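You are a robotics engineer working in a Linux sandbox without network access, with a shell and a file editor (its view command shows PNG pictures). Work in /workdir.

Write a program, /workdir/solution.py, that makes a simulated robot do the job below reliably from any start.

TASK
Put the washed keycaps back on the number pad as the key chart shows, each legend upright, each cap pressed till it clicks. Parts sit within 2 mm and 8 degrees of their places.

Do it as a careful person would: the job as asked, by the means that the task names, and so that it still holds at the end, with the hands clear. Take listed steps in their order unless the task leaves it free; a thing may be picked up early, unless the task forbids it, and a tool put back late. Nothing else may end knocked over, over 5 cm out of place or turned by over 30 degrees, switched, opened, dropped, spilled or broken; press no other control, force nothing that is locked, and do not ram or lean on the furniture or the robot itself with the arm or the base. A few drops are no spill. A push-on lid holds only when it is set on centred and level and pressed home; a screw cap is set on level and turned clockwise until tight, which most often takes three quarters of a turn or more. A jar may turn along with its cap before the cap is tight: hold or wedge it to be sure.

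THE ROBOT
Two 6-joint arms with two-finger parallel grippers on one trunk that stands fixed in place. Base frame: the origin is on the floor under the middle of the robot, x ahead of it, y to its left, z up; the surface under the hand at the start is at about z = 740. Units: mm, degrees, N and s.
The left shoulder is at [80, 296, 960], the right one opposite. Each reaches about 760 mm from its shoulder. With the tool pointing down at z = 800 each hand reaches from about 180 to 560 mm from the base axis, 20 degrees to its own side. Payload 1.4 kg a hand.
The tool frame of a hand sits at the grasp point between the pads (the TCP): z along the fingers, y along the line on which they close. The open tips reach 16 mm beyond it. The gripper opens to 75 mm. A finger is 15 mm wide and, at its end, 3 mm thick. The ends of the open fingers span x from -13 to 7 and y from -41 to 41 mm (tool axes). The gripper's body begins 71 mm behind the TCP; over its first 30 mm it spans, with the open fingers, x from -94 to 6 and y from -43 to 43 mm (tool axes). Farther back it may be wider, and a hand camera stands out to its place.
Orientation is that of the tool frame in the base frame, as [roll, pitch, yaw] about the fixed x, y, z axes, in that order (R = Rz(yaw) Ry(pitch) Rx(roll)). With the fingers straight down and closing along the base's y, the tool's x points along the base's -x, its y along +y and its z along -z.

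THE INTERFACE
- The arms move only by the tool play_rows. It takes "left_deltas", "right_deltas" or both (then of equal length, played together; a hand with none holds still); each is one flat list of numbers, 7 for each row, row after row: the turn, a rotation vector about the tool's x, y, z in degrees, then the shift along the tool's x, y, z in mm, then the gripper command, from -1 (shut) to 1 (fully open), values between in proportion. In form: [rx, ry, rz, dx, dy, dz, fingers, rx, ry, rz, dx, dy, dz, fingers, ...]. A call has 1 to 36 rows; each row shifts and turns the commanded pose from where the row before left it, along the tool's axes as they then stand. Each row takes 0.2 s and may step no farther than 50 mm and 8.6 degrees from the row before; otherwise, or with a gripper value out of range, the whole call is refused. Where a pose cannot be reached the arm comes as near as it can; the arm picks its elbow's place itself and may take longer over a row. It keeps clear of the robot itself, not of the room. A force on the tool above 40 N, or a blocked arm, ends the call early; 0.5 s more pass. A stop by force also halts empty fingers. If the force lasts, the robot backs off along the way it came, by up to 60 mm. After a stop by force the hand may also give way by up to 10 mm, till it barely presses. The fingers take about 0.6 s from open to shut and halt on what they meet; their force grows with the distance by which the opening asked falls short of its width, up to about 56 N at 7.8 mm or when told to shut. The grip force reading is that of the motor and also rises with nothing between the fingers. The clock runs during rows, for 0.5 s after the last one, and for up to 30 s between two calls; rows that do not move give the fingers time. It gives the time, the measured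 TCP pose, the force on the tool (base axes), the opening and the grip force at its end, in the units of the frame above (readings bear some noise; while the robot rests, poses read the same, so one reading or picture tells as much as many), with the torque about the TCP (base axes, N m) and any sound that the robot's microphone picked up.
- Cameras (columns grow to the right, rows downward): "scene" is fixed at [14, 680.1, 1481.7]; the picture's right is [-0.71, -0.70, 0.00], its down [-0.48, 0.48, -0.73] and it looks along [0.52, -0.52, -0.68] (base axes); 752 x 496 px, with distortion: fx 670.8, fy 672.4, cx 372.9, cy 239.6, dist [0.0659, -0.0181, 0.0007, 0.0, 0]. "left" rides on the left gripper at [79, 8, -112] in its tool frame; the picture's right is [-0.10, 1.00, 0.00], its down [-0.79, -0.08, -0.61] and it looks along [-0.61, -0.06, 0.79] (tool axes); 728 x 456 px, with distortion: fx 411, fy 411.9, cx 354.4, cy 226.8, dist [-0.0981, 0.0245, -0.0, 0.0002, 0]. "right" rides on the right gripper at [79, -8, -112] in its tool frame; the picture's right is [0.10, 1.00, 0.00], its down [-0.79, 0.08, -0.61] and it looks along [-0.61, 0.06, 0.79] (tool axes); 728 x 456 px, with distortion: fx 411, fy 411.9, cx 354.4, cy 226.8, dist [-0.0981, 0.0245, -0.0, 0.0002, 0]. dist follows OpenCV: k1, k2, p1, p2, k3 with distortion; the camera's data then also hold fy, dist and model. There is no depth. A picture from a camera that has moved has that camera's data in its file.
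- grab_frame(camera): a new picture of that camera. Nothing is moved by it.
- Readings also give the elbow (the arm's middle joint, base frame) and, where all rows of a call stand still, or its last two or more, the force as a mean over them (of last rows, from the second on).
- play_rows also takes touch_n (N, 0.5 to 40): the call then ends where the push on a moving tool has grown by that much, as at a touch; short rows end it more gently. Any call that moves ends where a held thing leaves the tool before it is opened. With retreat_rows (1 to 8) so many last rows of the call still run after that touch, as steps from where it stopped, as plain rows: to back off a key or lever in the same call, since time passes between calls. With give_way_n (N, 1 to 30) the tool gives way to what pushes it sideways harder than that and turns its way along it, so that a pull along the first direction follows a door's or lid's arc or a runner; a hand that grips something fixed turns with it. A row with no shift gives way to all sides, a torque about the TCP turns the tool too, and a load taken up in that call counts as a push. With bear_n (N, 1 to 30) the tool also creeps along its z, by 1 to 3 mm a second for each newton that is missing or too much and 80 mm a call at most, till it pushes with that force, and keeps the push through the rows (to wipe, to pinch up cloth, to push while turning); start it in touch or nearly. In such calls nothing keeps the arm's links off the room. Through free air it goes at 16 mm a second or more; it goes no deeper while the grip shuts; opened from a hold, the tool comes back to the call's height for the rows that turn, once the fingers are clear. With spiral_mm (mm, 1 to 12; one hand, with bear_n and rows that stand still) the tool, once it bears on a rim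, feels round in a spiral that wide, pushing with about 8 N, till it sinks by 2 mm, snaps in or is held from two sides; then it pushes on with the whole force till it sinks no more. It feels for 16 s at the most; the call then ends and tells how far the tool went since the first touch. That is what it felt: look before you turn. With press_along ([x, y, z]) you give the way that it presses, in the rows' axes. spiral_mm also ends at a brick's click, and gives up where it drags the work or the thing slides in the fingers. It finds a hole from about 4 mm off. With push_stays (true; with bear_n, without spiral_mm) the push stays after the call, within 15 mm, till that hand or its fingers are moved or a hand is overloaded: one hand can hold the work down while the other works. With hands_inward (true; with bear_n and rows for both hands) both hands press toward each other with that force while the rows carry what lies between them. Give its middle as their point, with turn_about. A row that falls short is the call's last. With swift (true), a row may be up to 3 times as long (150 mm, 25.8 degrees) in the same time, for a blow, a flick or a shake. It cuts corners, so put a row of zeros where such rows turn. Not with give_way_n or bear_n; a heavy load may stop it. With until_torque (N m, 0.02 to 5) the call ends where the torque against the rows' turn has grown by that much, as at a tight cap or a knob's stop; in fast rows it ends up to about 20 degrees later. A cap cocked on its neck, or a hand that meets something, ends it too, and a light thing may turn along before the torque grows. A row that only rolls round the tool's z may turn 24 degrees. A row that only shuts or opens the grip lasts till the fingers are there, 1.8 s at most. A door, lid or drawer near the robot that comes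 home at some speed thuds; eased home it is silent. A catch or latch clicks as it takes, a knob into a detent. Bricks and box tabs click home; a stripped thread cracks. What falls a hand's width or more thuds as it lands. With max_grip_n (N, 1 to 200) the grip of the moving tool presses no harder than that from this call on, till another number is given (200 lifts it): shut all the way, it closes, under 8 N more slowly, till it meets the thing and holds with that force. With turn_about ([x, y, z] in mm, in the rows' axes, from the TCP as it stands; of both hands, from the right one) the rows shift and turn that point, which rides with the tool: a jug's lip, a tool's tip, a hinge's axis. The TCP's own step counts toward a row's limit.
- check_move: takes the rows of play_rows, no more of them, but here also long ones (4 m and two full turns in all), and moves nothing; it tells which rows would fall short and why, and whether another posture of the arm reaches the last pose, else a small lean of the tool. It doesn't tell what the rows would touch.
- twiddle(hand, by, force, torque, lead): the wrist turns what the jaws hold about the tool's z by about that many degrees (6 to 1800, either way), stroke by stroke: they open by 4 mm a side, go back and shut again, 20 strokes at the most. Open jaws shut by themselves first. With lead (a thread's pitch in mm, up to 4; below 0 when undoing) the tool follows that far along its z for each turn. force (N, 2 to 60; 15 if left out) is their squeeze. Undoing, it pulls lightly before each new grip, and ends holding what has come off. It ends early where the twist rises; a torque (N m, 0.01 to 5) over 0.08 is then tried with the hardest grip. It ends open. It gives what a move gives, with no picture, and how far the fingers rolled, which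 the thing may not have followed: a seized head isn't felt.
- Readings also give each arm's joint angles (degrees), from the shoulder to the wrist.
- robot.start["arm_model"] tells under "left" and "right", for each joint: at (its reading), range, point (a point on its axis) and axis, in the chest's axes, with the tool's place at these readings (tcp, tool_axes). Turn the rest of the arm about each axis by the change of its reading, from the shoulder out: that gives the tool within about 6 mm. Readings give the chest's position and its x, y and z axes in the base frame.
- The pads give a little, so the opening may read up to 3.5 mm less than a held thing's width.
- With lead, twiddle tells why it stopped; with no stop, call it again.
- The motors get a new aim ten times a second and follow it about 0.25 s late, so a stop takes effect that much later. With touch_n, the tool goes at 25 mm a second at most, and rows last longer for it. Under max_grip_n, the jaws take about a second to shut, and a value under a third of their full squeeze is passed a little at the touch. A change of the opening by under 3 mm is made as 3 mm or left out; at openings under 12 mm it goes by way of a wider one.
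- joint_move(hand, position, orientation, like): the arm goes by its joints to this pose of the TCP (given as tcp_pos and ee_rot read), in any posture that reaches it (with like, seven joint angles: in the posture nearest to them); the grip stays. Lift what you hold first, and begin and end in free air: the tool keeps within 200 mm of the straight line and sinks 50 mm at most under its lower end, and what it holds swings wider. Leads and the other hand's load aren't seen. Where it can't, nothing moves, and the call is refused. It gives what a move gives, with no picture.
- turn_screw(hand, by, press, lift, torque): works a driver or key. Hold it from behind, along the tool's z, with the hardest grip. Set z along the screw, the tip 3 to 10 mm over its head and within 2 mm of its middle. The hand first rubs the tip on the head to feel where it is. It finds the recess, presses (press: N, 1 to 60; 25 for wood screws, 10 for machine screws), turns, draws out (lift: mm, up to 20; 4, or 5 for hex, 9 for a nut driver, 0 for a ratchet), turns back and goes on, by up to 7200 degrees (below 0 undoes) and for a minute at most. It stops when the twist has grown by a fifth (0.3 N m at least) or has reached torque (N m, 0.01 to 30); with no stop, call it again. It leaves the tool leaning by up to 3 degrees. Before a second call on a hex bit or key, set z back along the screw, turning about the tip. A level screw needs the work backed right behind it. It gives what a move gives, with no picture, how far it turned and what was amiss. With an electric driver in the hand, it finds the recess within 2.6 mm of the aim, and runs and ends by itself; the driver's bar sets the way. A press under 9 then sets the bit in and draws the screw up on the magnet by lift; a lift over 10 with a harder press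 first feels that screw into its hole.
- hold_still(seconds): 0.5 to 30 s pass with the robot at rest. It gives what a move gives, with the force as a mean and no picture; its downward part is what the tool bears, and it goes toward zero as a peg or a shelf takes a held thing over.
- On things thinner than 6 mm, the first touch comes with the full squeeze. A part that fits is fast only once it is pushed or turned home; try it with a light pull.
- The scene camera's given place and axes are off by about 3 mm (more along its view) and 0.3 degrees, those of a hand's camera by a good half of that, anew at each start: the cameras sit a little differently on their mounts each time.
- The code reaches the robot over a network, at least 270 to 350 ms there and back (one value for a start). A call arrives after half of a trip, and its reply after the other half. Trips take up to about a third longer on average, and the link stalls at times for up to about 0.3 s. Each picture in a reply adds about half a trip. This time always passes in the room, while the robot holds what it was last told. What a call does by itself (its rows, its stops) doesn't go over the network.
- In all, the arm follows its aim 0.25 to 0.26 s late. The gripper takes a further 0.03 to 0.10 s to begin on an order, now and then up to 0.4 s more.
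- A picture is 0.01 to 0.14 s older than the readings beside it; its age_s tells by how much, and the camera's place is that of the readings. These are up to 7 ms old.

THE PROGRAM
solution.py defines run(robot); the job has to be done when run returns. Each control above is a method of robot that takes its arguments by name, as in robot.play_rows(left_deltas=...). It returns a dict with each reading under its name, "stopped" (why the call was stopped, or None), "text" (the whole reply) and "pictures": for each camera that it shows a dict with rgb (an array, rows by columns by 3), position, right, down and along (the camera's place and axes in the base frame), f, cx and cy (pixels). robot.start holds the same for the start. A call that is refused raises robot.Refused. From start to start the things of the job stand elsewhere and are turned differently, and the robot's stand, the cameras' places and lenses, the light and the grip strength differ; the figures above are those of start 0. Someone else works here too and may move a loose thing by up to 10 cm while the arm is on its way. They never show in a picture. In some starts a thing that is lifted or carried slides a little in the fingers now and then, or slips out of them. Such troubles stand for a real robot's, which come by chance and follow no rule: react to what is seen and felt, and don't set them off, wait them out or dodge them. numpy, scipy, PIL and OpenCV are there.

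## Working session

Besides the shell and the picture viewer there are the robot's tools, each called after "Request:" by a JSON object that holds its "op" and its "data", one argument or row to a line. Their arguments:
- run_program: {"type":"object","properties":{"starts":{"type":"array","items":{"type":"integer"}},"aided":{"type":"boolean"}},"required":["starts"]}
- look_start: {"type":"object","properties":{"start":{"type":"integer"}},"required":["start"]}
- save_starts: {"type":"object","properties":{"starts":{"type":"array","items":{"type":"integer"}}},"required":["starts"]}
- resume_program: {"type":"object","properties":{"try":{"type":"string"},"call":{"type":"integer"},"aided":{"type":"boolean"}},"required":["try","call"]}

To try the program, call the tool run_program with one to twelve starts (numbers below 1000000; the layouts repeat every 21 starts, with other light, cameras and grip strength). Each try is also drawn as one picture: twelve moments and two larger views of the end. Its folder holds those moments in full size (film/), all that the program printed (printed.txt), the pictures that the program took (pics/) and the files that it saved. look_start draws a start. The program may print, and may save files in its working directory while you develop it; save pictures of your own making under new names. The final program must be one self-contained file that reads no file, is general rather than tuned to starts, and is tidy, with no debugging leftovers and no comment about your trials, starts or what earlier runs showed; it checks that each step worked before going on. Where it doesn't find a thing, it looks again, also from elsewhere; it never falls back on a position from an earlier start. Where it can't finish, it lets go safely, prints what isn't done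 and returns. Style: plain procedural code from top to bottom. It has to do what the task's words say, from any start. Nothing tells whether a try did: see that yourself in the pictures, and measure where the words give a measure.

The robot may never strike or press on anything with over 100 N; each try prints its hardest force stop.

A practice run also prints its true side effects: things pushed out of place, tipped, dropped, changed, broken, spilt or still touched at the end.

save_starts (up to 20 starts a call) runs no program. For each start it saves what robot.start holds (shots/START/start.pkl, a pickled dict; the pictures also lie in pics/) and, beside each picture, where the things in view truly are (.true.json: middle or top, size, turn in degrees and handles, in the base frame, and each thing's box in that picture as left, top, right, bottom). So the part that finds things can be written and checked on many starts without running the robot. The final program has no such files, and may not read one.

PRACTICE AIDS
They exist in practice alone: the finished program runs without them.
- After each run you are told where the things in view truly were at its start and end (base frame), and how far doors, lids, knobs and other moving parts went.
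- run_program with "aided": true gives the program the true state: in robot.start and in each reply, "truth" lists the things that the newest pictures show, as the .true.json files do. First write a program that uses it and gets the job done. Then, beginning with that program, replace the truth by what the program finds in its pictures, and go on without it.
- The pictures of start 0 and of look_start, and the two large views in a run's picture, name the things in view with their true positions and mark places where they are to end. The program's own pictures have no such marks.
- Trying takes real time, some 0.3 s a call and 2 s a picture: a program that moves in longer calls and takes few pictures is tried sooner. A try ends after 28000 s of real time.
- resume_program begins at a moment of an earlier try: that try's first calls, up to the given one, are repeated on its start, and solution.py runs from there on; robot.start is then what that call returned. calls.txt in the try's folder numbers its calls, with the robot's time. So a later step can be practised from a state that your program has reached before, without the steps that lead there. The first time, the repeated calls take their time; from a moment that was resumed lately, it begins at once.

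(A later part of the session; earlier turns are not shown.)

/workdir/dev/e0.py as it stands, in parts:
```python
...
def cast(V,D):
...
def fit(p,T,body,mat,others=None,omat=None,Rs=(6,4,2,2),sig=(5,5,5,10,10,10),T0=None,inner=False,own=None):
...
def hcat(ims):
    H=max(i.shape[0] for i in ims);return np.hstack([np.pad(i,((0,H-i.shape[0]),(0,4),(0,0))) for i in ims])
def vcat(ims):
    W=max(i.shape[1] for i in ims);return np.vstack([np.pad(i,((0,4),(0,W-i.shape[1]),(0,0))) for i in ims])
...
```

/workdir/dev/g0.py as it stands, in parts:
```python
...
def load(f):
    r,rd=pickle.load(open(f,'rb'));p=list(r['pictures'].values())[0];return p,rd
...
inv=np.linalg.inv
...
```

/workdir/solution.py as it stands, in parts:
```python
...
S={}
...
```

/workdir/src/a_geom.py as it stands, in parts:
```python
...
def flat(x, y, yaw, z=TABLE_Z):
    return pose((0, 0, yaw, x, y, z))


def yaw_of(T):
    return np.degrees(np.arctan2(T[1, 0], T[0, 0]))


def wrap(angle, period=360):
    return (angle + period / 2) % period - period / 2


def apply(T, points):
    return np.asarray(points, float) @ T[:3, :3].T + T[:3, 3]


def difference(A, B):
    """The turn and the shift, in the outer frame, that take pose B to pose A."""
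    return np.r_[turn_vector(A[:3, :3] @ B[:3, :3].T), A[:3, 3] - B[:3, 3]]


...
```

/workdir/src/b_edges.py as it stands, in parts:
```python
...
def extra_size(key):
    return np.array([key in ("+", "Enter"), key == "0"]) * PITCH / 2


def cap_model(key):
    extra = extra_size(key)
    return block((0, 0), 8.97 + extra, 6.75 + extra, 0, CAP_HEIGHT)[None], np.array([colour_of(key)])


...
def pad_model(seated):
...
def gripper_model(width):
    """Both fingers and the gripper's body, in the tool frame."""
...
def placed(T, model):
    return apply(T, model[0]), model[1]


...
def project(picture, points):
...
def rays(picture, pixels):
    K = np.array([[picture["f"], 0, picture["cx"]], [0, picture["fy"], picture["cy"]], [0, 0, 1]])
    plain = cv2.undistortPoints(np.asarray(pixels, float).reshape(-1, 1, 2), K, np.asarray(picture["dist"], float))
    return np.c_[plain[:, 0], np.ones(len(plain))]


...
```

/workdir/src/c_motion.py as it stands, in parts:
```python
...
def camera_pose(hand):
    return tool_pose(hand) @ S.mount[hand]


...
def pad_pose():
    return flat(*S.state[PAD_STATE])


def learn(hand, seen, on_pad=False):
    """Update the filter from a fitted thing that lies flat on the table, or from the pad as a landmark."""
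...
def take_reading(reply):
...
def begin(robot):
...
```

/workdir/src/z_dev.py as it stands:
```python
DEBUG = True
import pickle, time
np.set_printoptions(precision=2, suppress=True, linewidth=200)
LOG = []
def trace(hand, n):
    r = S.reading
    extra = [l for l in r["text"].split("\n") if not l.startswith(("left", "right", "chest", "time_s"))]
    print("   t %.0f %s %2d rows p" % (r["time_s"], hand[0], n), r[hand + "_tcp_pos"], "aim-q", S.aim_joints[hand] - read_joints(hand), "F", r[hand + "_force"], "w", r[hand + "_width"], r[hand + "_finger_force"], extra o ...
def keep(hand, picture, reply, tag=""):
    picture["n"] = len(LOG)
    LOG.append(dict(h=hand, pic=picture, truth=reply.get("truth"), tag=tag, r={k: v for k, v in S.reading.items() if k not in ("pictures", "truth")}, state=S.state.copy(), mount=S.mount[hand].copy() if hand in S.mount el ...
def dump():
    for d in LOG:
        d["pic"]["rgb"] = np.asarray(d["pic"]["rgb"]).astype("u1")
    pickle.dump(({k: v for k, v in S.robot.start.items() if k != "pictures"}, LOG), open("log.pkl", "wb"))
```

```bash
cd /workdir; cat > src/d_see.py <<'E'
# ---------------------------------------------------------------- finding things

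def snapshot(hand, tag=""):
    reply = S.robot.grab_frame(camera=hand)
    picture = dict(reply["pictures"][hand])
    picture["rgb"] = picture["rgb"].astype(np.float32)
    keep(hand, picture, reply, tag)  #DEV
    return picture


def own_gripper(hand):
    return placed(inv(S.mount[hand]), gripper_model(S.reading[hand + "_width"]))


def outline_mask(picture, solids, margin=0):
    mask = np.zeros(picture["rgb"].shape[:2], np.uint8)
    for solid in solids:
        line = solid[EDGES[:, 0]] + (solid[EDGES[:, 1]] - solid[EDGES[:, 0]]) * np.linspace(0, 1, 5)[:, None, None]
        line = line[line[..., 2] > 5]
        line = line[(abs(line[:, :2]) < 1.6 * line[:, 2:]).all(1)]
        if len(line) > 2:
            hull = cv2.convexHull((project(picture, line) * 16).round().astype(np.int32))
            cv2.fillConvexPoly(mask, hull, 1, shift=4)
    return cv2.dilate(mask, np.ones((2 * margin + 1,) * 2, np.uint8)) > 0


def foreground(picture):
    """Mask of what differs in hue from the green mat, and the mat's colour."""
    if "foreground" not in picture:
        smooth = cv2.GaussianBlur(picture["rgb"], (0, 0), 1.0)
        logs = np.log(smooth + 3)
        hue = logs[..., 1:2] - logs[..., ::2]
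        green = (hue[..., 0] > 0.2) & (hue.sum(2) > 0.5) & (hue[..., 1] > 0.05)
        if not green.any():
            green[:] = True
        off = (hue - np.median(hue[green], axis=0)) * (0.8, 1.15)
        mask = (norm(off, axis=2) > 0.25).astype(np.uint8)
        mask = cv2.morphologyEx(mask, cv2.MORPH_OPEN, np.ones((3, 3), np.uint8))
        picture["foreground"] = cv2.morphologyEx(mask, cv2.MORPH_CLOSE, np.ones((3, 3), np.uint8)) > 0
        picture["mat"] = np.median(smooth[green], axis=0)
    return picture["foreground"]


def on_plane(picture, camera, pixel, z):
    direction = camera[:3, :3] @ rays(picture, pixel)[0]
    return camera[:3, 3] + direction * (z - camera[2, 3]) / min(direction[2], -0.05)


def sampled(picture, image, points):
    """The image at points given in the camera's frame; zero where they are out of view."""
    ahead = (abs(points[..., :2]) < 1.3 * points[..., 2:]).all(-1)
    pixels = np.where(ahead[..., None], project(picture, np.where(ahead[..., None], points, 1)), -9)
    return cv2.remap(np.asarray(image, np.float32), pixels.astype(np.float32), None, cv2.INTER_LINEAR)


def search_pad(hand, picture):
    """Look for the pad anywhere in the picture, by comparing its drawn likeness with a view from above."""
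    camera, model, gripper = camera_pose(hand), pad_model(S.seated), own_gripper(hand)
    foreground(picture)
    step, level = 1.5, TABLE_Z + 20
    x, y = np.meshgrid(np.arange(250, 800, step), np.arange(-250, 450, step), indexing="ij")
    points = apply(inv(camera), np.dstack([x, y, np.full_like(x, level)]))
    known = sampled(picture, ~outline_mask(picture, gripper[0], 5), points)[..., None] > 0.99
    view = (sampled(picture, picture["rgb"] / picture["mat"], points) - 1) * known
    view = cv2.GaussianBlur(np.clip(view, -1, 1.2), (0, 0), 1.2)
    near = np.dstack([*np.meshgrid(*[np.arange(-60, 61) * step] * 2, indexing="ij"), np.zeros((121, 121))])
    guesses = []
    for yaw in range(-30, 31, 6):
        place = np.array([520, 100, level])
        for _ in range(2):
            directions = apply(inv(camera), place + near).reshape(-1, 3)
            solids = placed(inv(camera) @ flat(*place[:2], yaw), model)[0]
            hit = cast(solids, directions / np.maximum(directions[:, 2:], 1))[1]
            likeness = (COLOURS[np.r_[model[1], MAT][hit]] / COLOURS[MAT] - 1).reshape(121, 121, 3)
            likeness = cv2.GaussianBlur(likeness.astype(np.float32), (0, 0), 1.2)
            match = cv2.matchTemplate(view, likeness, cv2.TM_CCORR_NORMED)
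            i, j = np.unravel_index(np.nan_to_num(match).argmax(), match.shape)
            place = np.array([x[i + 60, 0], y[0, j + 60], level])
        guesses.append((match[i, j], flat(*place[:2], yaw)))
    guesses.sort(key=lambda guess: -guess[0])
    fits = [fit(picture, inv(camera) @ T, model, [gripper], (6, 6, 6, 15, 15, 15), (8, 6, 4, 3, 2, 2))
            for _, T in guesses[:3]]
    return max(fits, key=lambda seen: seen.share * seen.count)


def find_caps(hand, picture):
    """Fit a cap to each cap-sized patch on the mat."""
    camera, gripper = camera_pose(hand), own_gripper(hand)
    hidden = outline_mask(picture, gripper[0], 4)
    count, labels, stats, middles = cv2.connectedComponentsWithStats((foreground(picture) & ~hidden).astype(np.uint8))
    caps = []
    for i in range(1, count):
        place = on_plane(picture, camera, middles[i], TABLE_Z + 6)
        distance = apply(inv(camera), place)[2]
        area = stats[i, 4] * (distance / picture["f"]) ** 2
        if not 150 < area < 1500 or distance > 420:
            continue
        patch = labels == i
        red, green, blue = np.median(picture["rgb"][patch], axis=0) / picture["mat"] * COLOURS[MAT]
        kinds = ["Enter"] if red > 1.4 * green else ["1", "0"] if red + green > 1.25 * blue + 55 else ["-", "+"]
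        tries = []
        for kind in kinds:
            for yaw in range(0, 180 if extra_size(kind).any() else 90, 10):
                T = flat(*place[:2], yaw)
                hull = cv2.convexHull(project(picture, apply(inv(camera) @ T, cap_model(kind)[0][0])).astype(np.float32))
                moments = cv2.moments(hull)
                middle = np.array([moments["m10"], moments["m01"]]) / moments["m00"]
                T[:2, 3] += (place - on_plane(picture, camera, middle, TABLE_Z + 6))[:2]
                drawn = np.zeros(patch.shape, np.uint8)
                cv2.fillConvexPoly(drawn, ((hull + middles[i] - middle) * 16).astype(np.int32), 1, shift=4)
                both = drawn[patch].sum()
                tries.append((both / (stats[i, 4] + drawn[~hidden].sum() - both), kind, T))
        overlap, kind, T = max(tries, key=lambda t: t[0])
        if overlap > 0.55:
            seen = fit(picture, inv(camera) @ T, cap_model(kind), [gripper], (1.5, 1.5, 10, 5, 5, 5), (4, 3, 2, 2))
            seen.kind, seen.overlap = kind, overlap
            caps.append(seen)
    return caps


E
cat > dev/build.sh <<'E'
#!/bin/bash
# usage: build.sh [extra.py]  -> development build
cd /workdir; cat src/[a-y]_*.py src/z_dev.py > dev/lib.py; cat dev/lib.py $1 > solution.py
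E
chmod +x dev/build.sh; dev/build.sh
cat > dev/off.py <<'E'
import pickle,sys,time,json,numpy as np,cv2
from types import SimpleNamespace as NS
from lib import *
from e0 import hcat,vcat,kname as _k
def kname(n):
    k=_k(n);return {'num':'Num','enter':'Enter'}.get(k,k)
def load_start(s):
    d=pickle.load(open(f'/workdir/shots/{s}/start.pkl','rb'));begin(NS(start=d));S.seated=set();return d
def truth(s):
    th={}
    for c in ['scene','left','right']:
        for t in json.load(open(f'/workdir/shots/{s}/pics/000_{c}.true.json'))['things']:
            if t['name'].endswith('keycap'):th[kname(t['name'])]=t
    return th
def fl(p):
    p=dict(p);p['rgb']=p['rgb'].astype('f4');p.pop('marks',None);p.pop('foreground',None);return p
def marks(p,sc=2,box=None,gamma=1):
    im=cv2.resize((255*(p['rgb'][:,:,::-1]/255)**gamma).astype('u1'),None,fx=sc,fy=sc,interpolation=cv2.INTER_CUBIC)
    for u,g in p.get('marks',[]):
        for a,o in zip(((u+.5)*sc-.5).round().astype(int),g):cv2.circle(im,tuple(a),0 if sc<3 else 1,(0,255,255) if o else (255,0,255),-1)
    if box is not None:im=im[int(box[1]*sc):int(box[3]*sc),int(box[0]*sc):int(box[2]*sc)]
    return im
E
cat > dev/t1.py <<'E'
from off import *
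load_start(0);am,log=pickle.load(open('runs/004_start0/log.pkl','rb'));th=truth(0);h='left';ims=[]
for i in [0]+list(range(33,46)):
    if i==36:continue
    d=log[i];take_reading(d['r']);p=fl(d['pic']);t=time.time()
    s=search_pad(h,p);t1=time.time()
    if i==0:
        T=camera_pose(h)@s.T;S.state[PAD_STATE]=T[0,3],T[1,3],yaw_of(T)
    print(i,'%.2f'%s.share,s.count,'pred err',difference(camera_pose(h)@s.T,pad_pose()),'%.1fs'%(t1-t),end=' ')
    learn(h,s,True);p['marks']=p['marks'][-1:]
    caps=find_caps(h,p);print(S.state[PAD_STATE],'%.1fs'%(time.time()-t1));o=''
    for c in caps:
        T=camera_pose(h)@c.T;k=min(th,key=lambda k:norm(th[k]['centre'][:2]-T[:2,3]))
        o+=' | %s:%s %.2f %.2f %s %.0f'%(k,c.kind,c.overlap,c.share,(T[:3,3]-th[k]['centre']+[0,0,6]).round(0),wrap(yaw_of(T)-th[k]['yaw'],90))
    if i in(0,41,43):print(o)
    if i in(41,43):
        im=marks(p,1);im[outline_mask(p,own_gripper(h)[0],4)]+=30;ims.append(hcat([im,np.dstack([foreground(p)*255]*3).astype('u1')]))
cv2.imwrite('dev/v.png',vcat(ims))
E
python3 dev/t1.py
```

```text
0 0.87 985 pred err [-4.47 -2.69 -0.1   0.    0.   -1.2 ] 0.9s [527.17 146.18   2.93] 0.1s
 | Enter:Enter 0.94 1.00 [-1. -4.  1.] 3 | *:- 0.83 0.91 [11. -5.  0.] 3 | 3:1 0.91 0.98 [-5. -4.  2.] 2 | 2:1 0.92 0.95 [ 9. -3.  2.] 4
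33 0.86 833 pred err [ 0.02  0.39 -0.29 -3.48  3.36  1.28] 0.8s [529.24 143.65   1.19] 0.1s
34 0.83 918 pred err [ 0.08  0.04  0.64  0.02  2.83 -0.49] 0.9s [529.96 144.81   1.04] 0.1s
35 0.75 759 pred err [ 0.17  0.15 -0.22 -2.93 -0.84 -0.47] 0.8s [528.35 145.5    1.45] 0.1s
37 0.90 1289 pred err [-0.43 -0.28  0.63  1.65 -2.79  5.52] 1.0s [529.35 148.96   0.64] 0.1s
38 0.90 999 pred err [-0.27 -0.19  0.01 -0.16 -0.09 -1.2 ] 0.9s [529.21 148.38   0.27] 0.1s
39 0.80 976 pred err [-0.13 -0.23  0.85  0.91  1.27  2.43] 0.9s [529.75 149.69   0.49] 0.1s
40 0.80 734 pred err [ 0.01  0.   -0.3  -1.2  -2.03  0.35] 0.9s [528.64 150.18   0.62] 0.1s
41 0.77 650 pred err [ 0.17  0.2   0.21 -1.63  0.48 -0.23] 0.9s [528.61 150.11   0.77] 0.1s
 | -:- 0.60 0.38 [13. -2. -4.] -1 | Enter:Enter 0.95 1.00 [5. 1. 0.] 1 | 3:1 0.91 0.96 [4. 0. 0.] -4 | *:- 0.87 0.86 [ 7.  1. -0.] 1 | 2:1 0.90 0.88 [6. 1. 0.] 3
42 0.87 700 pred err [-0.16 -0.14  0.46 -0.26  1.72 -1.21] 0.8s [529.3  150.33   0.79] 0.1s
43 0.80 522 pred err [-0.08  0.33 -0.04 -3.39 -2.75  0.66] 0.8s [527.71 150.96   1.01] 0.2s
 | 0:0 0.95 0.95 [ 4. -0.  2.] -0 | 6:1 0.89 0.97 [ 2. -0.  2.] 0 | -:- 0.81 0.67 [5. 0. 0.] 1 | 8:1 0.89 1.00 [2. 1. 1.] 0 | *:- 0.77 0.96 [6. 2. 1.] 2 | 3:1 0.88 1.00 [3. 2. 1.] 1 | 4:1 0.88 1.00 [2. 3. 0.] -1 | 5:1 0.90 1.00 [7. 2. 0.] 2 | 7:1 0.81 1.00 [ 7.  2. -0.] 1
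44 0.81 653 pred err [ 0.42  1.01  0.36 -3.71  3.18 -1.22] 0.8s [527.42 151.5    0.84] 0.2s
45 0.85 677 pred err [-0.25 -0.05 -0.24  0.12 -0.42  3.42] 0.8s [528.76 151.89   0.89] 0.1s
```

View /workdir/dev/v.png

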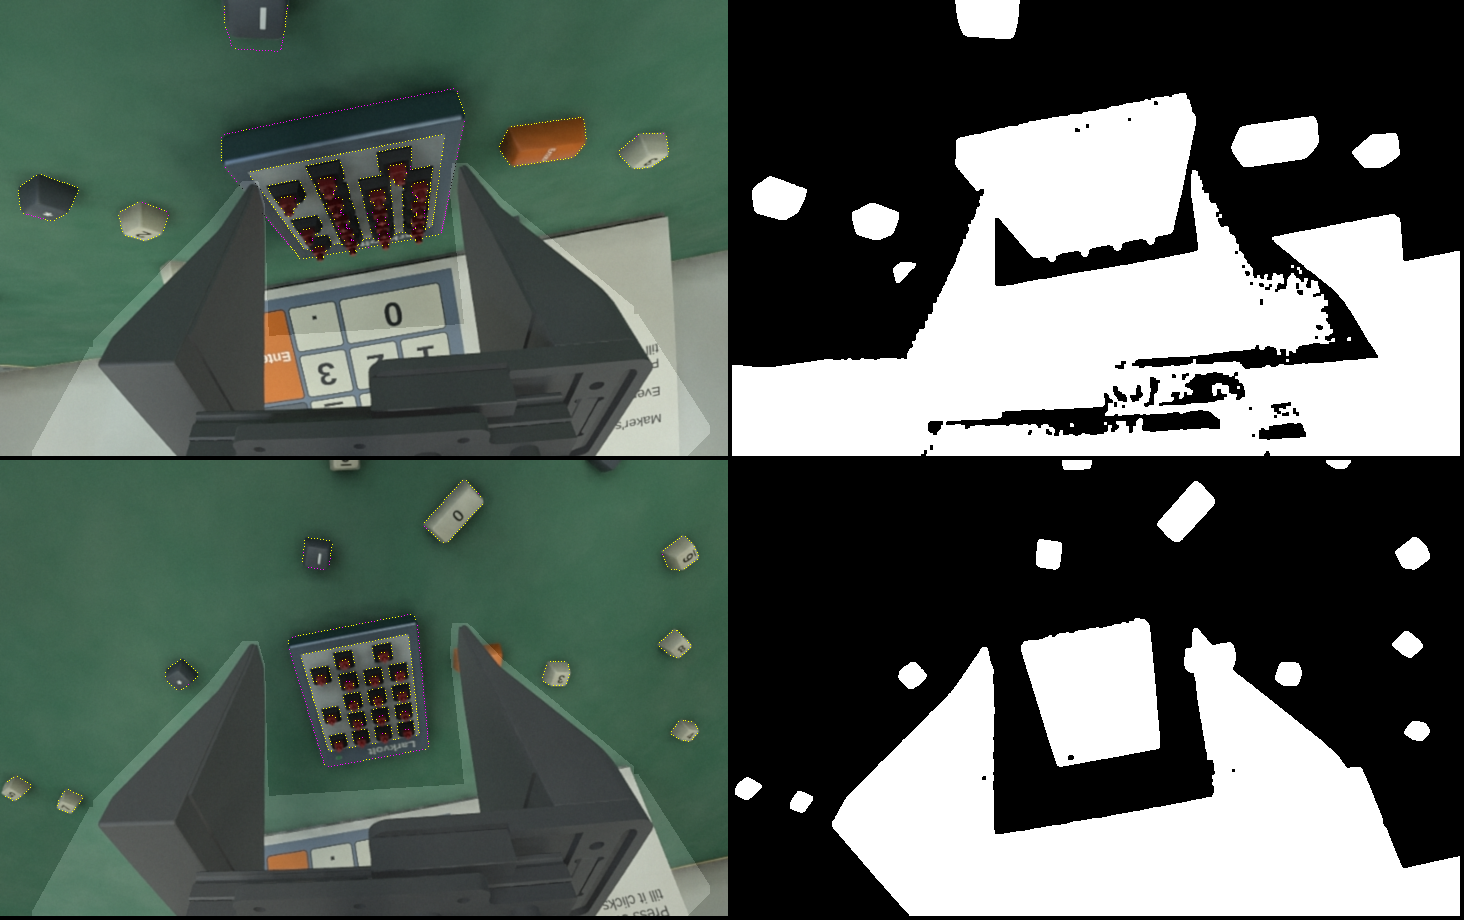

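```bash
cd /workdir && ls -la . src dev runs && cat src/a_geom.py && cat src/b_edges.py
```

```text
.:
total 60
drwxr-xr-x  8 agent agent  4096 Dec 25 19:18 .
drwxr-xr-x 22 root  root   4096 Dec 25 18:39 ..
drwxr-xr-x  2 agent agent  4096 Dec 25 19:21 dev
drwxr-xr-x  2 agent agent  4096 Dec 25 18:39 pics
drwxr-xr-x  9 agent agent  4096 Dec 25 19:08 runs
drwxr-xr-x 22 agent agent  4096 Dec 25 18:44 shots
-rw-r--r--  1 agent agent 25642 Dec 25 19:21 solution.py
drwxr-xr-x  2 agent agent  4096 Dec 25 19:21 src
drwxr-xr-x  3 agent agent  4096 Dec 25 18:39 start0

dev:
total 6960
drwxr-xr-x 2 agent agent    4096 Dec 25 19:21 .
drwxr-xr-x 8 agent agent    4096 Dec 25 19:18 ..
-rw-r--r-- 1 agent agent    2362 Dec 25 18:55 Ts.pkl
-rw-r--r-- 1 agent agent     196 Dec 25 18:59 W.pkl
-rw-r--r-- 1 agent agent     542 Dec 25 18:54 a1.py
-rw-r--r-- 1 agent agent     562 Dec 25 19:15 a2.py
-rw-r--r-- 1 agent agent     783 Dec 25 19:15 a3.py
-rw-r--r-- 1 agent agent     644 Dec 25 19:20 a4.py
-rw-r--r-- 1 agent agent    4213 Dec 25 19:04 base0.py
-rwxr-xr-x 1 agent agent     154 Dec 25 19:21 build.sh
-rw-r--r-- 1 agent agent    6241 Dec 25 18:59 e0.py
-rw-r--r-- 1 agent agent     233 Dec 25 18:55 ex.py
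-rw-r--r-- 1 agent agent    1142 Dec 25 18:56 f1.py
-rw-r--r-- 1 agent agent    3609 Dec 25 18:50 g0.py
-rw-r--r-- 1 agent agent    1040 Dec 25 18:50 g1.py
-rw-r--r-- 1 agent agent    1856 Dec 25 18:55 g2.py
-rw-r--r-- 1 agent agent    2089 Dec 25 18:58 g3.py
-rw-r--r-- 1 agent agent    2348 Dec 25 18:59 g4.py
-rw-r--r-- 1 agent agent     954 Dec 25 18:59 g5.py
-rw-r--r-- 1 agent agent    1165 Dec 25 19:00 g6.py
-rw-r--r-- 1 agent agent     315 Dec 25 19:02 g7.py
-rw-r--r-- 1 agent agent    1319 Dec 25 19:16 g8.py
-rw-r--r-- 1 agent agent    1179 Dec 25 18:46 kin0.py
-rw-r--r-- 1 agent agent   25642 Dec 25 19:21 lib.py
-rw-r--r-- 1 agent agent 3275104 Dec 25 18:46 m0.png
-rw-r--r-- 1 agent agent 1906248 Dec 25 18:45 m1.png
-rw-r--r-- 1 agent agent     696 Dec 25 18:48 mont.py
-rw-r--r-- 1 agent agent    1109 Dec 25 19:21 off.py
-rw-r--r-- 1 agent agent    2556 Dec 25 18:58 pad.pkl
-rw-r--r-- 1 agent agent     988 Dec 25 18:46 plot.py
-rw-r--r-- 1 agent agent    1048 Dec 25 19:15 plotlib.py
-rw-r--r-- 1 agent agent   10978 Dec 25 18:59 q.pkl
-rw-r--r-- 1 agent agent  491290 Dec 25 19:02 s2.png
-rw-r--r-- 1 agent agent  490458 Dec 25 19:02 s7.png
-rw-r--r-- 1 agent agent    1104 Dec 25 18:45 sum.py
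-rw-r--r-- 1 agent agent    1065 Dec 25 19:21 t1.py
-rw-r--r-- 1 agent agent  782632 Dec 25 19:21 v.png

runs:
total 36
drwxr-xr-x 9 agent agent 4096 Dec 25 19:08 .
drwxr-xr-x 8 agent agent 4096 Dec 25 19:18 ..
drwxr-xr-x 3 agent agent 4096 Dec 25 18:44 002_start1
drwxr-xr-x 4 agent agent 4096 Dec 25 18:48 003_start0
drwxr-xr-x 5 agent agent 4096 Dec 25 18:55 004_start0
drwxr-xr-x 4 agent agent 4096 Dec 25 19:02 005_start0
drwxr-xr-x 4 agent agent 4096 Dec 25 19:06 006_start0
drwxr-xr-x 4 agent agent 4096 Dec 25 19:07 006_start1
drwxr-xr-x 4 agent agent 4096 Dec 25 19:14 007_start0

src:
total 48
drwxr-xr-x 2 agent agent 4096 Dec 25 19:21 .
drwxr-xr-x 8 agent agent 4096 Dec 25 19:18 ..
-rw-r--r-- 1 agent agent 4723 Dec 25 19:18 a_geom.py
-rw-r--r-- 1 agent agent 8923 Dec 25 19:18 b_edges.py
-rw-r--r-- 1 agent agent 4738 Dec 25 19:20 c_motion.py
-rw-r--r-- 1 agent agent 6246 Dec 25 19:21 d_see.py
-rw-r--r-- 1 agent agent 1012 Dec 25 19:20 z_dev.py
"""Put the keycaps back on the number pad, guided by the hand cameras.

Units are mm and degrees. Poses are 4 x 4 matrices. A cap's frame sits in the middle
of its underside, x towards the top of its legend; the pad's frame sits on the table
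under the middle of the keys, x towards the maker's name.
"""
from types import SimpleNamespace

import cv2
import numpy as np
from numpy.linalg import inv, norm
from scipy.ndimage import gaussian_filter1d

TABLE_Z = 740.0
PITCH = 19.05
PLATE_Z = 16.0
STEM_TOP = 28.3
SEAT_Z = 22.0
CAP_HEIGHT = 12.2

# The key chart: row (towards the back) and column (towards the left), in key pitches.
CHART = {"Num": (2, 1.5), "/": (2, 0.5), "*": (2, -0.5), "-": (2, -1.5),
         "7": (1, 1.5), "8": (1, 0.5), "9": (1, -0.5), "+": (0.5, -1.5),
         "4": (0, 1.5), "5": (0, 0.5), "6": (0, -0.5),
         "1": (-1, 1.5), "2": (-1, 0.5), "3": (-1, -0.5), "Enter": (-1.5, -1.5),
         "0": (-2, 1), ".": (-2, -0.5)}

MAT, CASE, PLATE, BLACK, RED, LIGHT, DARK, ORANGE, FINGER = range(9)
COLOURS = np.array([(62, 108, 78), (60, 74, 92), (130, 138, 132), (22, 26, 28), (125, 35, 35),
                    (135, 138, 115), (45, 54, 62), (160, 85, 25), (38, 42, 40)], float)

HANDS = ("left", "right")
JOINTS = [0, 1, 3, 4, 5, 6]
FRICTION = np.array([0.42, 1.6, 0.7, 0.7, 0.55, 0.55])
MOUNT = {"left": (-28.46, -31.36, 91.76, 79, 8, -112), "right": (-30.59, -27.72, 81.1, 79, -8, -112)}

S = SimpleNamespace()


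# ---------------------------------------------------------------- poses

def turn(vector):
    return cv2.Rodrigues(np.radians(np.asarray(vector, float)))[0]


def turn_vector(R):
    sine = np.array([R[2, 1] - R[1, 2], R[0, 2] - R[2, 0], R[1, 0] - R[0, 1]]) / 2
    size, cosine = norm(sine), (np.trace(R) - 1) / 2
    if cosine < -0.99:
        return np.degrees(cv2.Rodrigues(np.ascontiguousarray(R))[0].ravel())
    return np.degrees(sine * (np.arctan2(size, cosine) / size if size > 1e-9 else 1))


def frame(R, position):
    T = np.eye(4)
    T[:3, :3], T[:3, 3] = R, position
    return T


def pose(six):
    return frame(turn(six[:3]), six[3:])


def six(T):
    return np.r_[turn_vector(T[:3, :3]), T[:3, 3]]


def shift(x, y, z):
    return frame(np.eye(3), (x, y, z))


def flat(x, y, yaw, z=TABLE_Z):
    return pose((0, 0, yaw, x, y, z))


def yaw_of(T):
    return np.degrees(np.arctan2(T[1, 0], T[0, 0]))


def wrap(angle, period=360):
    return (angle + period / 2) % period - period / 2


def apply(T, points):
    return np.asarray(points, float) @ T[:3, :3].T + T[:3, 3]


def difference(A, B):
    """The turn and the shift, in the outer frame, that take pose B to pose A."""
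    return np.r_[turn_vector(A[:3, :3] @ B[:3, :3].T), A[:3, 3] - B[:3, 3]]


def moved(T, change):
    return frame(turn(change[:3]) @ T[:3, :3], T[:3, 3] + change[3:])


# ---------------------------------------------------------------- arm kinematics

def forward(hand, q):
    """The tool's pose at joint angles q, and its change for a degree of each joint."""
    model = S.robot.start["arm_model"][hand]
    R, t, points, axes = np.eye(3), np.array(S.robot.start["chest position"]), [], []
    for angle, i in zip(q, JOINTS):
        axis, point = np.array(model["axis"][i]), np.array(model["point"][i])
        axis /= norm(axis)
        points.append(R @ point + t)
        axes.append(R @ axis)
        step = turn(axis * (angle - model["at"][i]))
        t, R = t + R @ (point - step @ point), R @ step
    u, _, v = np.linalg.svd(R @ np.array(model["tool_axes"]).T)
    T = frame(u @ v, R @ model["tcp"] + t)
    return T, np.c_[axes, np.radians(np.cross(axes, T[:3, 3] - points))].T


def inverse(hand, T):
    """Joint angles for a tool pose, elbow up; None where there are none."""
    model = S.robot.start["arm_model"][hand]
    wrist = apply(T, (-44, 0, -166)) - model["point"][0]
    heading = np.degrees(np.arctan2(wrist[1], wrist[0]))
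    sign = -model["axis"][0][2]
    roll = sign * wrap(yaw_of(T) + 180 - heading)
    q = np.array([-sign * heading, 40, 80, 40, 90, np.clip(roll, -150, 150)])
    weight = np.array([4, 4, 4, 1, 1, 1])
    for _ in range(30):
        at, J = forward(hand, q)
        error, J = difference(T, at) * weight, J * weight[:, None]
        if abs(error).max() < 0.005:
            return q
        step = np.linalg.solve(J.T @ J + 0.01 * np.eye(6), J.T @ error)
        q = q + step * min(1, 25 / abs(step).max())
        q[2] = max(q[2], 18)
    return None


def read_pose(hand):
    roll, pitch, yaw = S.reading[hand + "_ee_rot"]
    return frame(turn((0, 0, yaw)) @ turn((0, pitch, 0)) @ turn((roll, 0, 0)), S.reading[hand + "_tcp_pos"])


def read_joints(hand):
    return np.array(S.reading[hand + "_joint angles"])[JOINTS]


# ---------------------------------------------------------------- solid models

EDGES = np.array([(0, 1), (1, 2), (2, 3), (3, 0), (4, 5), (5, 6), (6, 7), (7, 4), (0, 4), (1, 5), (2, 6), (3, 7)])
FACES = np.array([(0, 1, 5), (1, 2, 6), (2, 3, 7), (3, 0, 4), (4, 5, 6), (0, 2, 1)])
TOP_FACE = 4


def block(middle, foot, top, z0, z1):
    """The eight corners of a tapered block with the given half sizes at foot and top."""
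    signs = np.array([(1, 1), (-1, 1), (-1, -1), (1, -1)])
    return np.r_[np.c_[signs * foot + middle, [z0] * 4], np.c_[signs * top + middle, [z1] * 4]]


def colour_of(key):
    return ORANGE if key == "Enter" else DARK if key in ("Num", "/", "*", "-", "+") else LIGHT


def extra_size(key):
    return np.array([key in ("+", "Enter"), key == "0"]) * PITCH / 2


def cap_model(key):
    extra = extra_size(key)
    return block((0, 0), 8.97 + extra, 6.75 + extra, 0, CAP_HEIGHT)[None], np.array([colour_of(key)])


def seat(key):
    return shift(*np.multiply(CHART[key], PITCH), SEAT_Z)


def pad_model(seated):
    solids = [block((5.27, 0), (62, 46.13), (62, 46.13), 2, PLATE_Z - 0.8),
              block((0, 0), (48.62, 39.05), (48.62, 39.05), PLATE_Z - 0.02, PLATE_Z)]
    colours = [CASE, PLATE]
    for key in CHART:
        at = seat(key)[:2, 3]
        solids.append(block(at, 6.96, 5.32, PLATE_Z, PLATE_Z + 4.67))
        solids.append(block(at, (2.6, 3.35), (2.6, 3.35), PLATE_Z + 4.67, PLATE_Z + 8.04))
        colours += [BLACK, RED]
        if key in seated:
            solids.append(apply(seat(key), cap_model(key)[0][0]))
            colours.append(colour_of(key))
        else:
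            solids += [block(at, half, half, PLATE_Z + 8.04, STEM_TOP) for half in ((1.95, 0.55), (0.55, 1.95))]
            colours += [RED, RED]
    return np.array(solids), np.array(colours)


TIP = np.array([2.1, 0, 18.3])


def gripper_model(width):
    """Both fingers and the gripper's body, in the tool frame."""
    solids = []
    for side in (-1, 1):
        rings = [[(TIP[0], side * width / 2, z), (back, side * width / 2, z),
                  (back, side * (width / 2 + thick), z), (TIP[0], side * (width / 2 + thick), z)]
                 for back, thick, z in ((-9, 2.8, TIP[2]), (-31, 9, -6.6), (-71, 27, -52))]
        solids += [rings[1] + rings[0], rings[2] + rings[1]]
    half = (48, width / 2 + 27)
    solids.append(block((-46, 0), half, half, -80, -54))
    return np.array(solids, float), np.full(5, FINGER)


def placed(T, model):
    return apply(T, model[0]), model[1]


def joined(models):
    return np.concatenate([m[0] for m in models]), np.concatenate([m[1] for m in models])


# ---------------------------------------------------------------- fitting models to a picture

def project(picture, points):
    x, y = points[..., 0] / points[..., 2], points[..., 1] / points[..., 2]
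    k1, k2, p1, p2, k3 = picture["dist"]
    r = x * x + y * y
    return np.stack([picture["f"] * (x * k + 2 * p1 * x * y + p2 * (r + 2 * x * x)) + picture["cx"],
                     picture["fy"] * (y * k + p1 * (r + 2 * y * y) + 2 * p2 * x * y) + picture["cy"]], -1)


def rays(picture, pixels):
    K = np.array([[picture["f"], 0, picture["cx"]], [0, picture["fy"], picture["cy"]], [0, 0, 1]])
    plain = cv2.undistortPoints(np.asarray(pixels, float).reshape(-1, 1, 2), K, np.asarray(picture["dist"], float))
    return np.c_[plain[:, 0], np.ones(len(plain))]


def cast(solids, directions):
    """For each ray from the camera: the depth, solid and face that it meets first."""
    a, b, c = (solids[:, FACES[:, i]] for i in range(3))
    normals = np.cross(b - a, c - a)
    normals *= np.sign((normals * (a - solids.mean(1)[:, None])).sum(2))[..., None]
    offsets = (normals * a).sum(2)
    outline = solids[..., :2] / np.maximum(solids[..., 2:], 1)
    depth, solid, face = np.full(len(directions), 1e9), np.full(len(directions), -1), np.zeros(len(directions), int)
    x, y = directions[:, 0], directions[:, 1]
    for i, (low, high) in enumerate(zip(outline.min(1), outline.max(1))):
        k = np.nonzero((x >= low[0]) & (x <= high[0]) & (y >= low[1]) & (y <= high[1]))[0]
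        slope = directions[k] @ normals[i].T
        t = offsets[i] / np.where(abs(slope) < 1e-9, 1e-9, slope)
        entry = np.where(slope < 0, t, 0)
        first = entry.max(1)
        hit = (first < np.where(slope >= 0, t, 1e9).min(1)) & (first < depth[k])
        depth[k[hit]], solid[k[hit]], face[k[hit]] = first[hit], i, entry.argmax(1)[hit]
    return depth, solid, face


def edge_points(picture, scene, count, spacing=3.0):
    """Points on the visible edges of the scene's first solids, their normals, and the change of colour across."""
    solids, colours = scene
    starts, ends = (solids[:count, EDGES[:, i]].reshape(-1, 3) for i in range(2))
    across = ends / ends[:, 2:] - starts / starts[:, 2:]
    length = norm(across, axis=1) * picture["f"] * (np.minimum(starts[:, 2], ends[:, 2]) > 20)
    n = np.clip((length - 2) // spacing, 0, 150).astype(int)
    edge = np.repeat(np.arange(len(n)), n)
    part = (np.arange(len(edge)) - np.repeat(np.cumsum(n) - n, n) + 1) / (n[edge] + 1)
    points = starts[edge] + (ends - starts)[edge] * part[:, None]
    normals = across[edge][:, [1, 0, 2]] * (-1, 1, 0) / norm(across[edge], axis=1)[:, None]
    directions, pixels = points / points[:, 2:], project(picture, points)
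    inside = ((pixels > 4) & (pixels < np.array(picture["rgb"].shape[1::-1]) - 5) & (abs(directions[:, :2]) < 1.2)).all(1)
    points, normals, directions = points[inside], normals[inside], directions[inside]
    probes = [directions + normals * offset / picture["f"] for offset in (0, 0.3, -0.3, 1.6, -1.6)]
    depth, solid, _ = (a.reshape(5, -1) for a in cast(solids, np.vstack(probes)))
    seen = np.r_[colours, MAT][solid]
    good = (depth[0] > points[:, 2] - 0.3) & (seen[1] == seen[3]) & (seen[2] == seen[4]) & (seen[1] != seen[2])
    return points[good], normals[good], (COLOURS[seen[1]] - COLOURS[seen[2]])[good]


def find_edges(picture, points, normals, contrast, reach):
    """Search across each model edge for the picture's edge: its place, direction and weight."""
    pixels = project(picture, points)
    normals = project(picture, points + normals * 0.01) - pixels
    normals /= norm(normals, axis=1)[:, None]
    steps = np.arange(-reach - 2, reach + 2.01, 0.25)
    line = (pixels[:, None] + normals[:, None] * steps[:, None]).astype(np.float32)
    values = cv2.remap(picture["rgb"], line[..., 0], line[..., 1], cv2.INTER_CUBIC, borderMode=cv2.BORDER_REPLICATE)
    profile = np.einsum("nsc,nc->ns", values, contrast / norm(contrast, axis=1)[:, None])
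    slope = gaussian_filter1d(profile, 2.5, axis=1, order=1) * 4
    i, k = np.arange(len(slope)), 8 + (slope * np.exp(-0.5 * (steps / (1.5 * reach)) ** 2))[:, 8:-8].argmax(1)
    for _ in range(2):
        k = k + np.where(slope[i, k + 1] > slope[i, k], 1, np.where(slope[i, k - 1] > slope[i, k], -1, 0))
    before, peak, after = slope[i, k - 1], slope[i, k], slope[i, k + 1]
    offset = steps[k] + np.clip(0.5 * (before - after) / np.minimum(before - 2 * peak + after, -1e-6), -1, 1) / 4
    weight = np.minimum(peak / 10, 1) * ((peak > 2.5) & (peak >= before) & (peak >= after))
    return pixels + normals * offset[:, None], normals, weight


def fit(picture, T, model, others, spread, reaches=(6, 4, 2, 2)):
    """Refine a model's pose T in the camera's frame by its edges.

    spread is how far T may be off, about and along the model's own axes. Gives the pose,
    the information that the picture holds on it, and the share and count of matching edges."""
    guess, prior = T, np.diag(1 / np.square(np.array(spread, float)))
    for reach in reaches:
        points, normals, contrast = edge_points(picture, joined([placed(T, model)] + others), len(model[0]))
        if len(points) < 10:
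            return SimpleNamespace(T=guess, information=np.zeros((6, 6)), share=0.0, count=0)
        found, normals, strength = find_edges(picture, points, normals, contrast, reach)
        points = apply(inv(T), points)
        pixels = project(picture, apply(T, points))
        J = np.stack([((project(picture, apply(T @ pose(d / 100), points)) - pixels) * normals).sum(1) * 100
                      for d in np.eye(6)], 1)
        for _ in range(4):
            error = ((found - project(picture, apply(T, points))) * normals).sum(1)
            weight = strength / (1 + (4 * error / reach) ** 2)
            information = J.T @ (J * weight[:, None])
            T = T @ pose(np.linalg.solve(information + prior, J.T @ (weight * error) + prior @ six(inv(T) @ guess)))
    good = (strength > 0) & (abs(error) < 0.8)
    if DEBUG:  #DEV
        picture.setdefault("marks", []).append((found - normals * error[:, None], good))  #DEV
    return SimpleNamespace(T=T, information=information, share=good.mean(), count=int(good.sum()))
```

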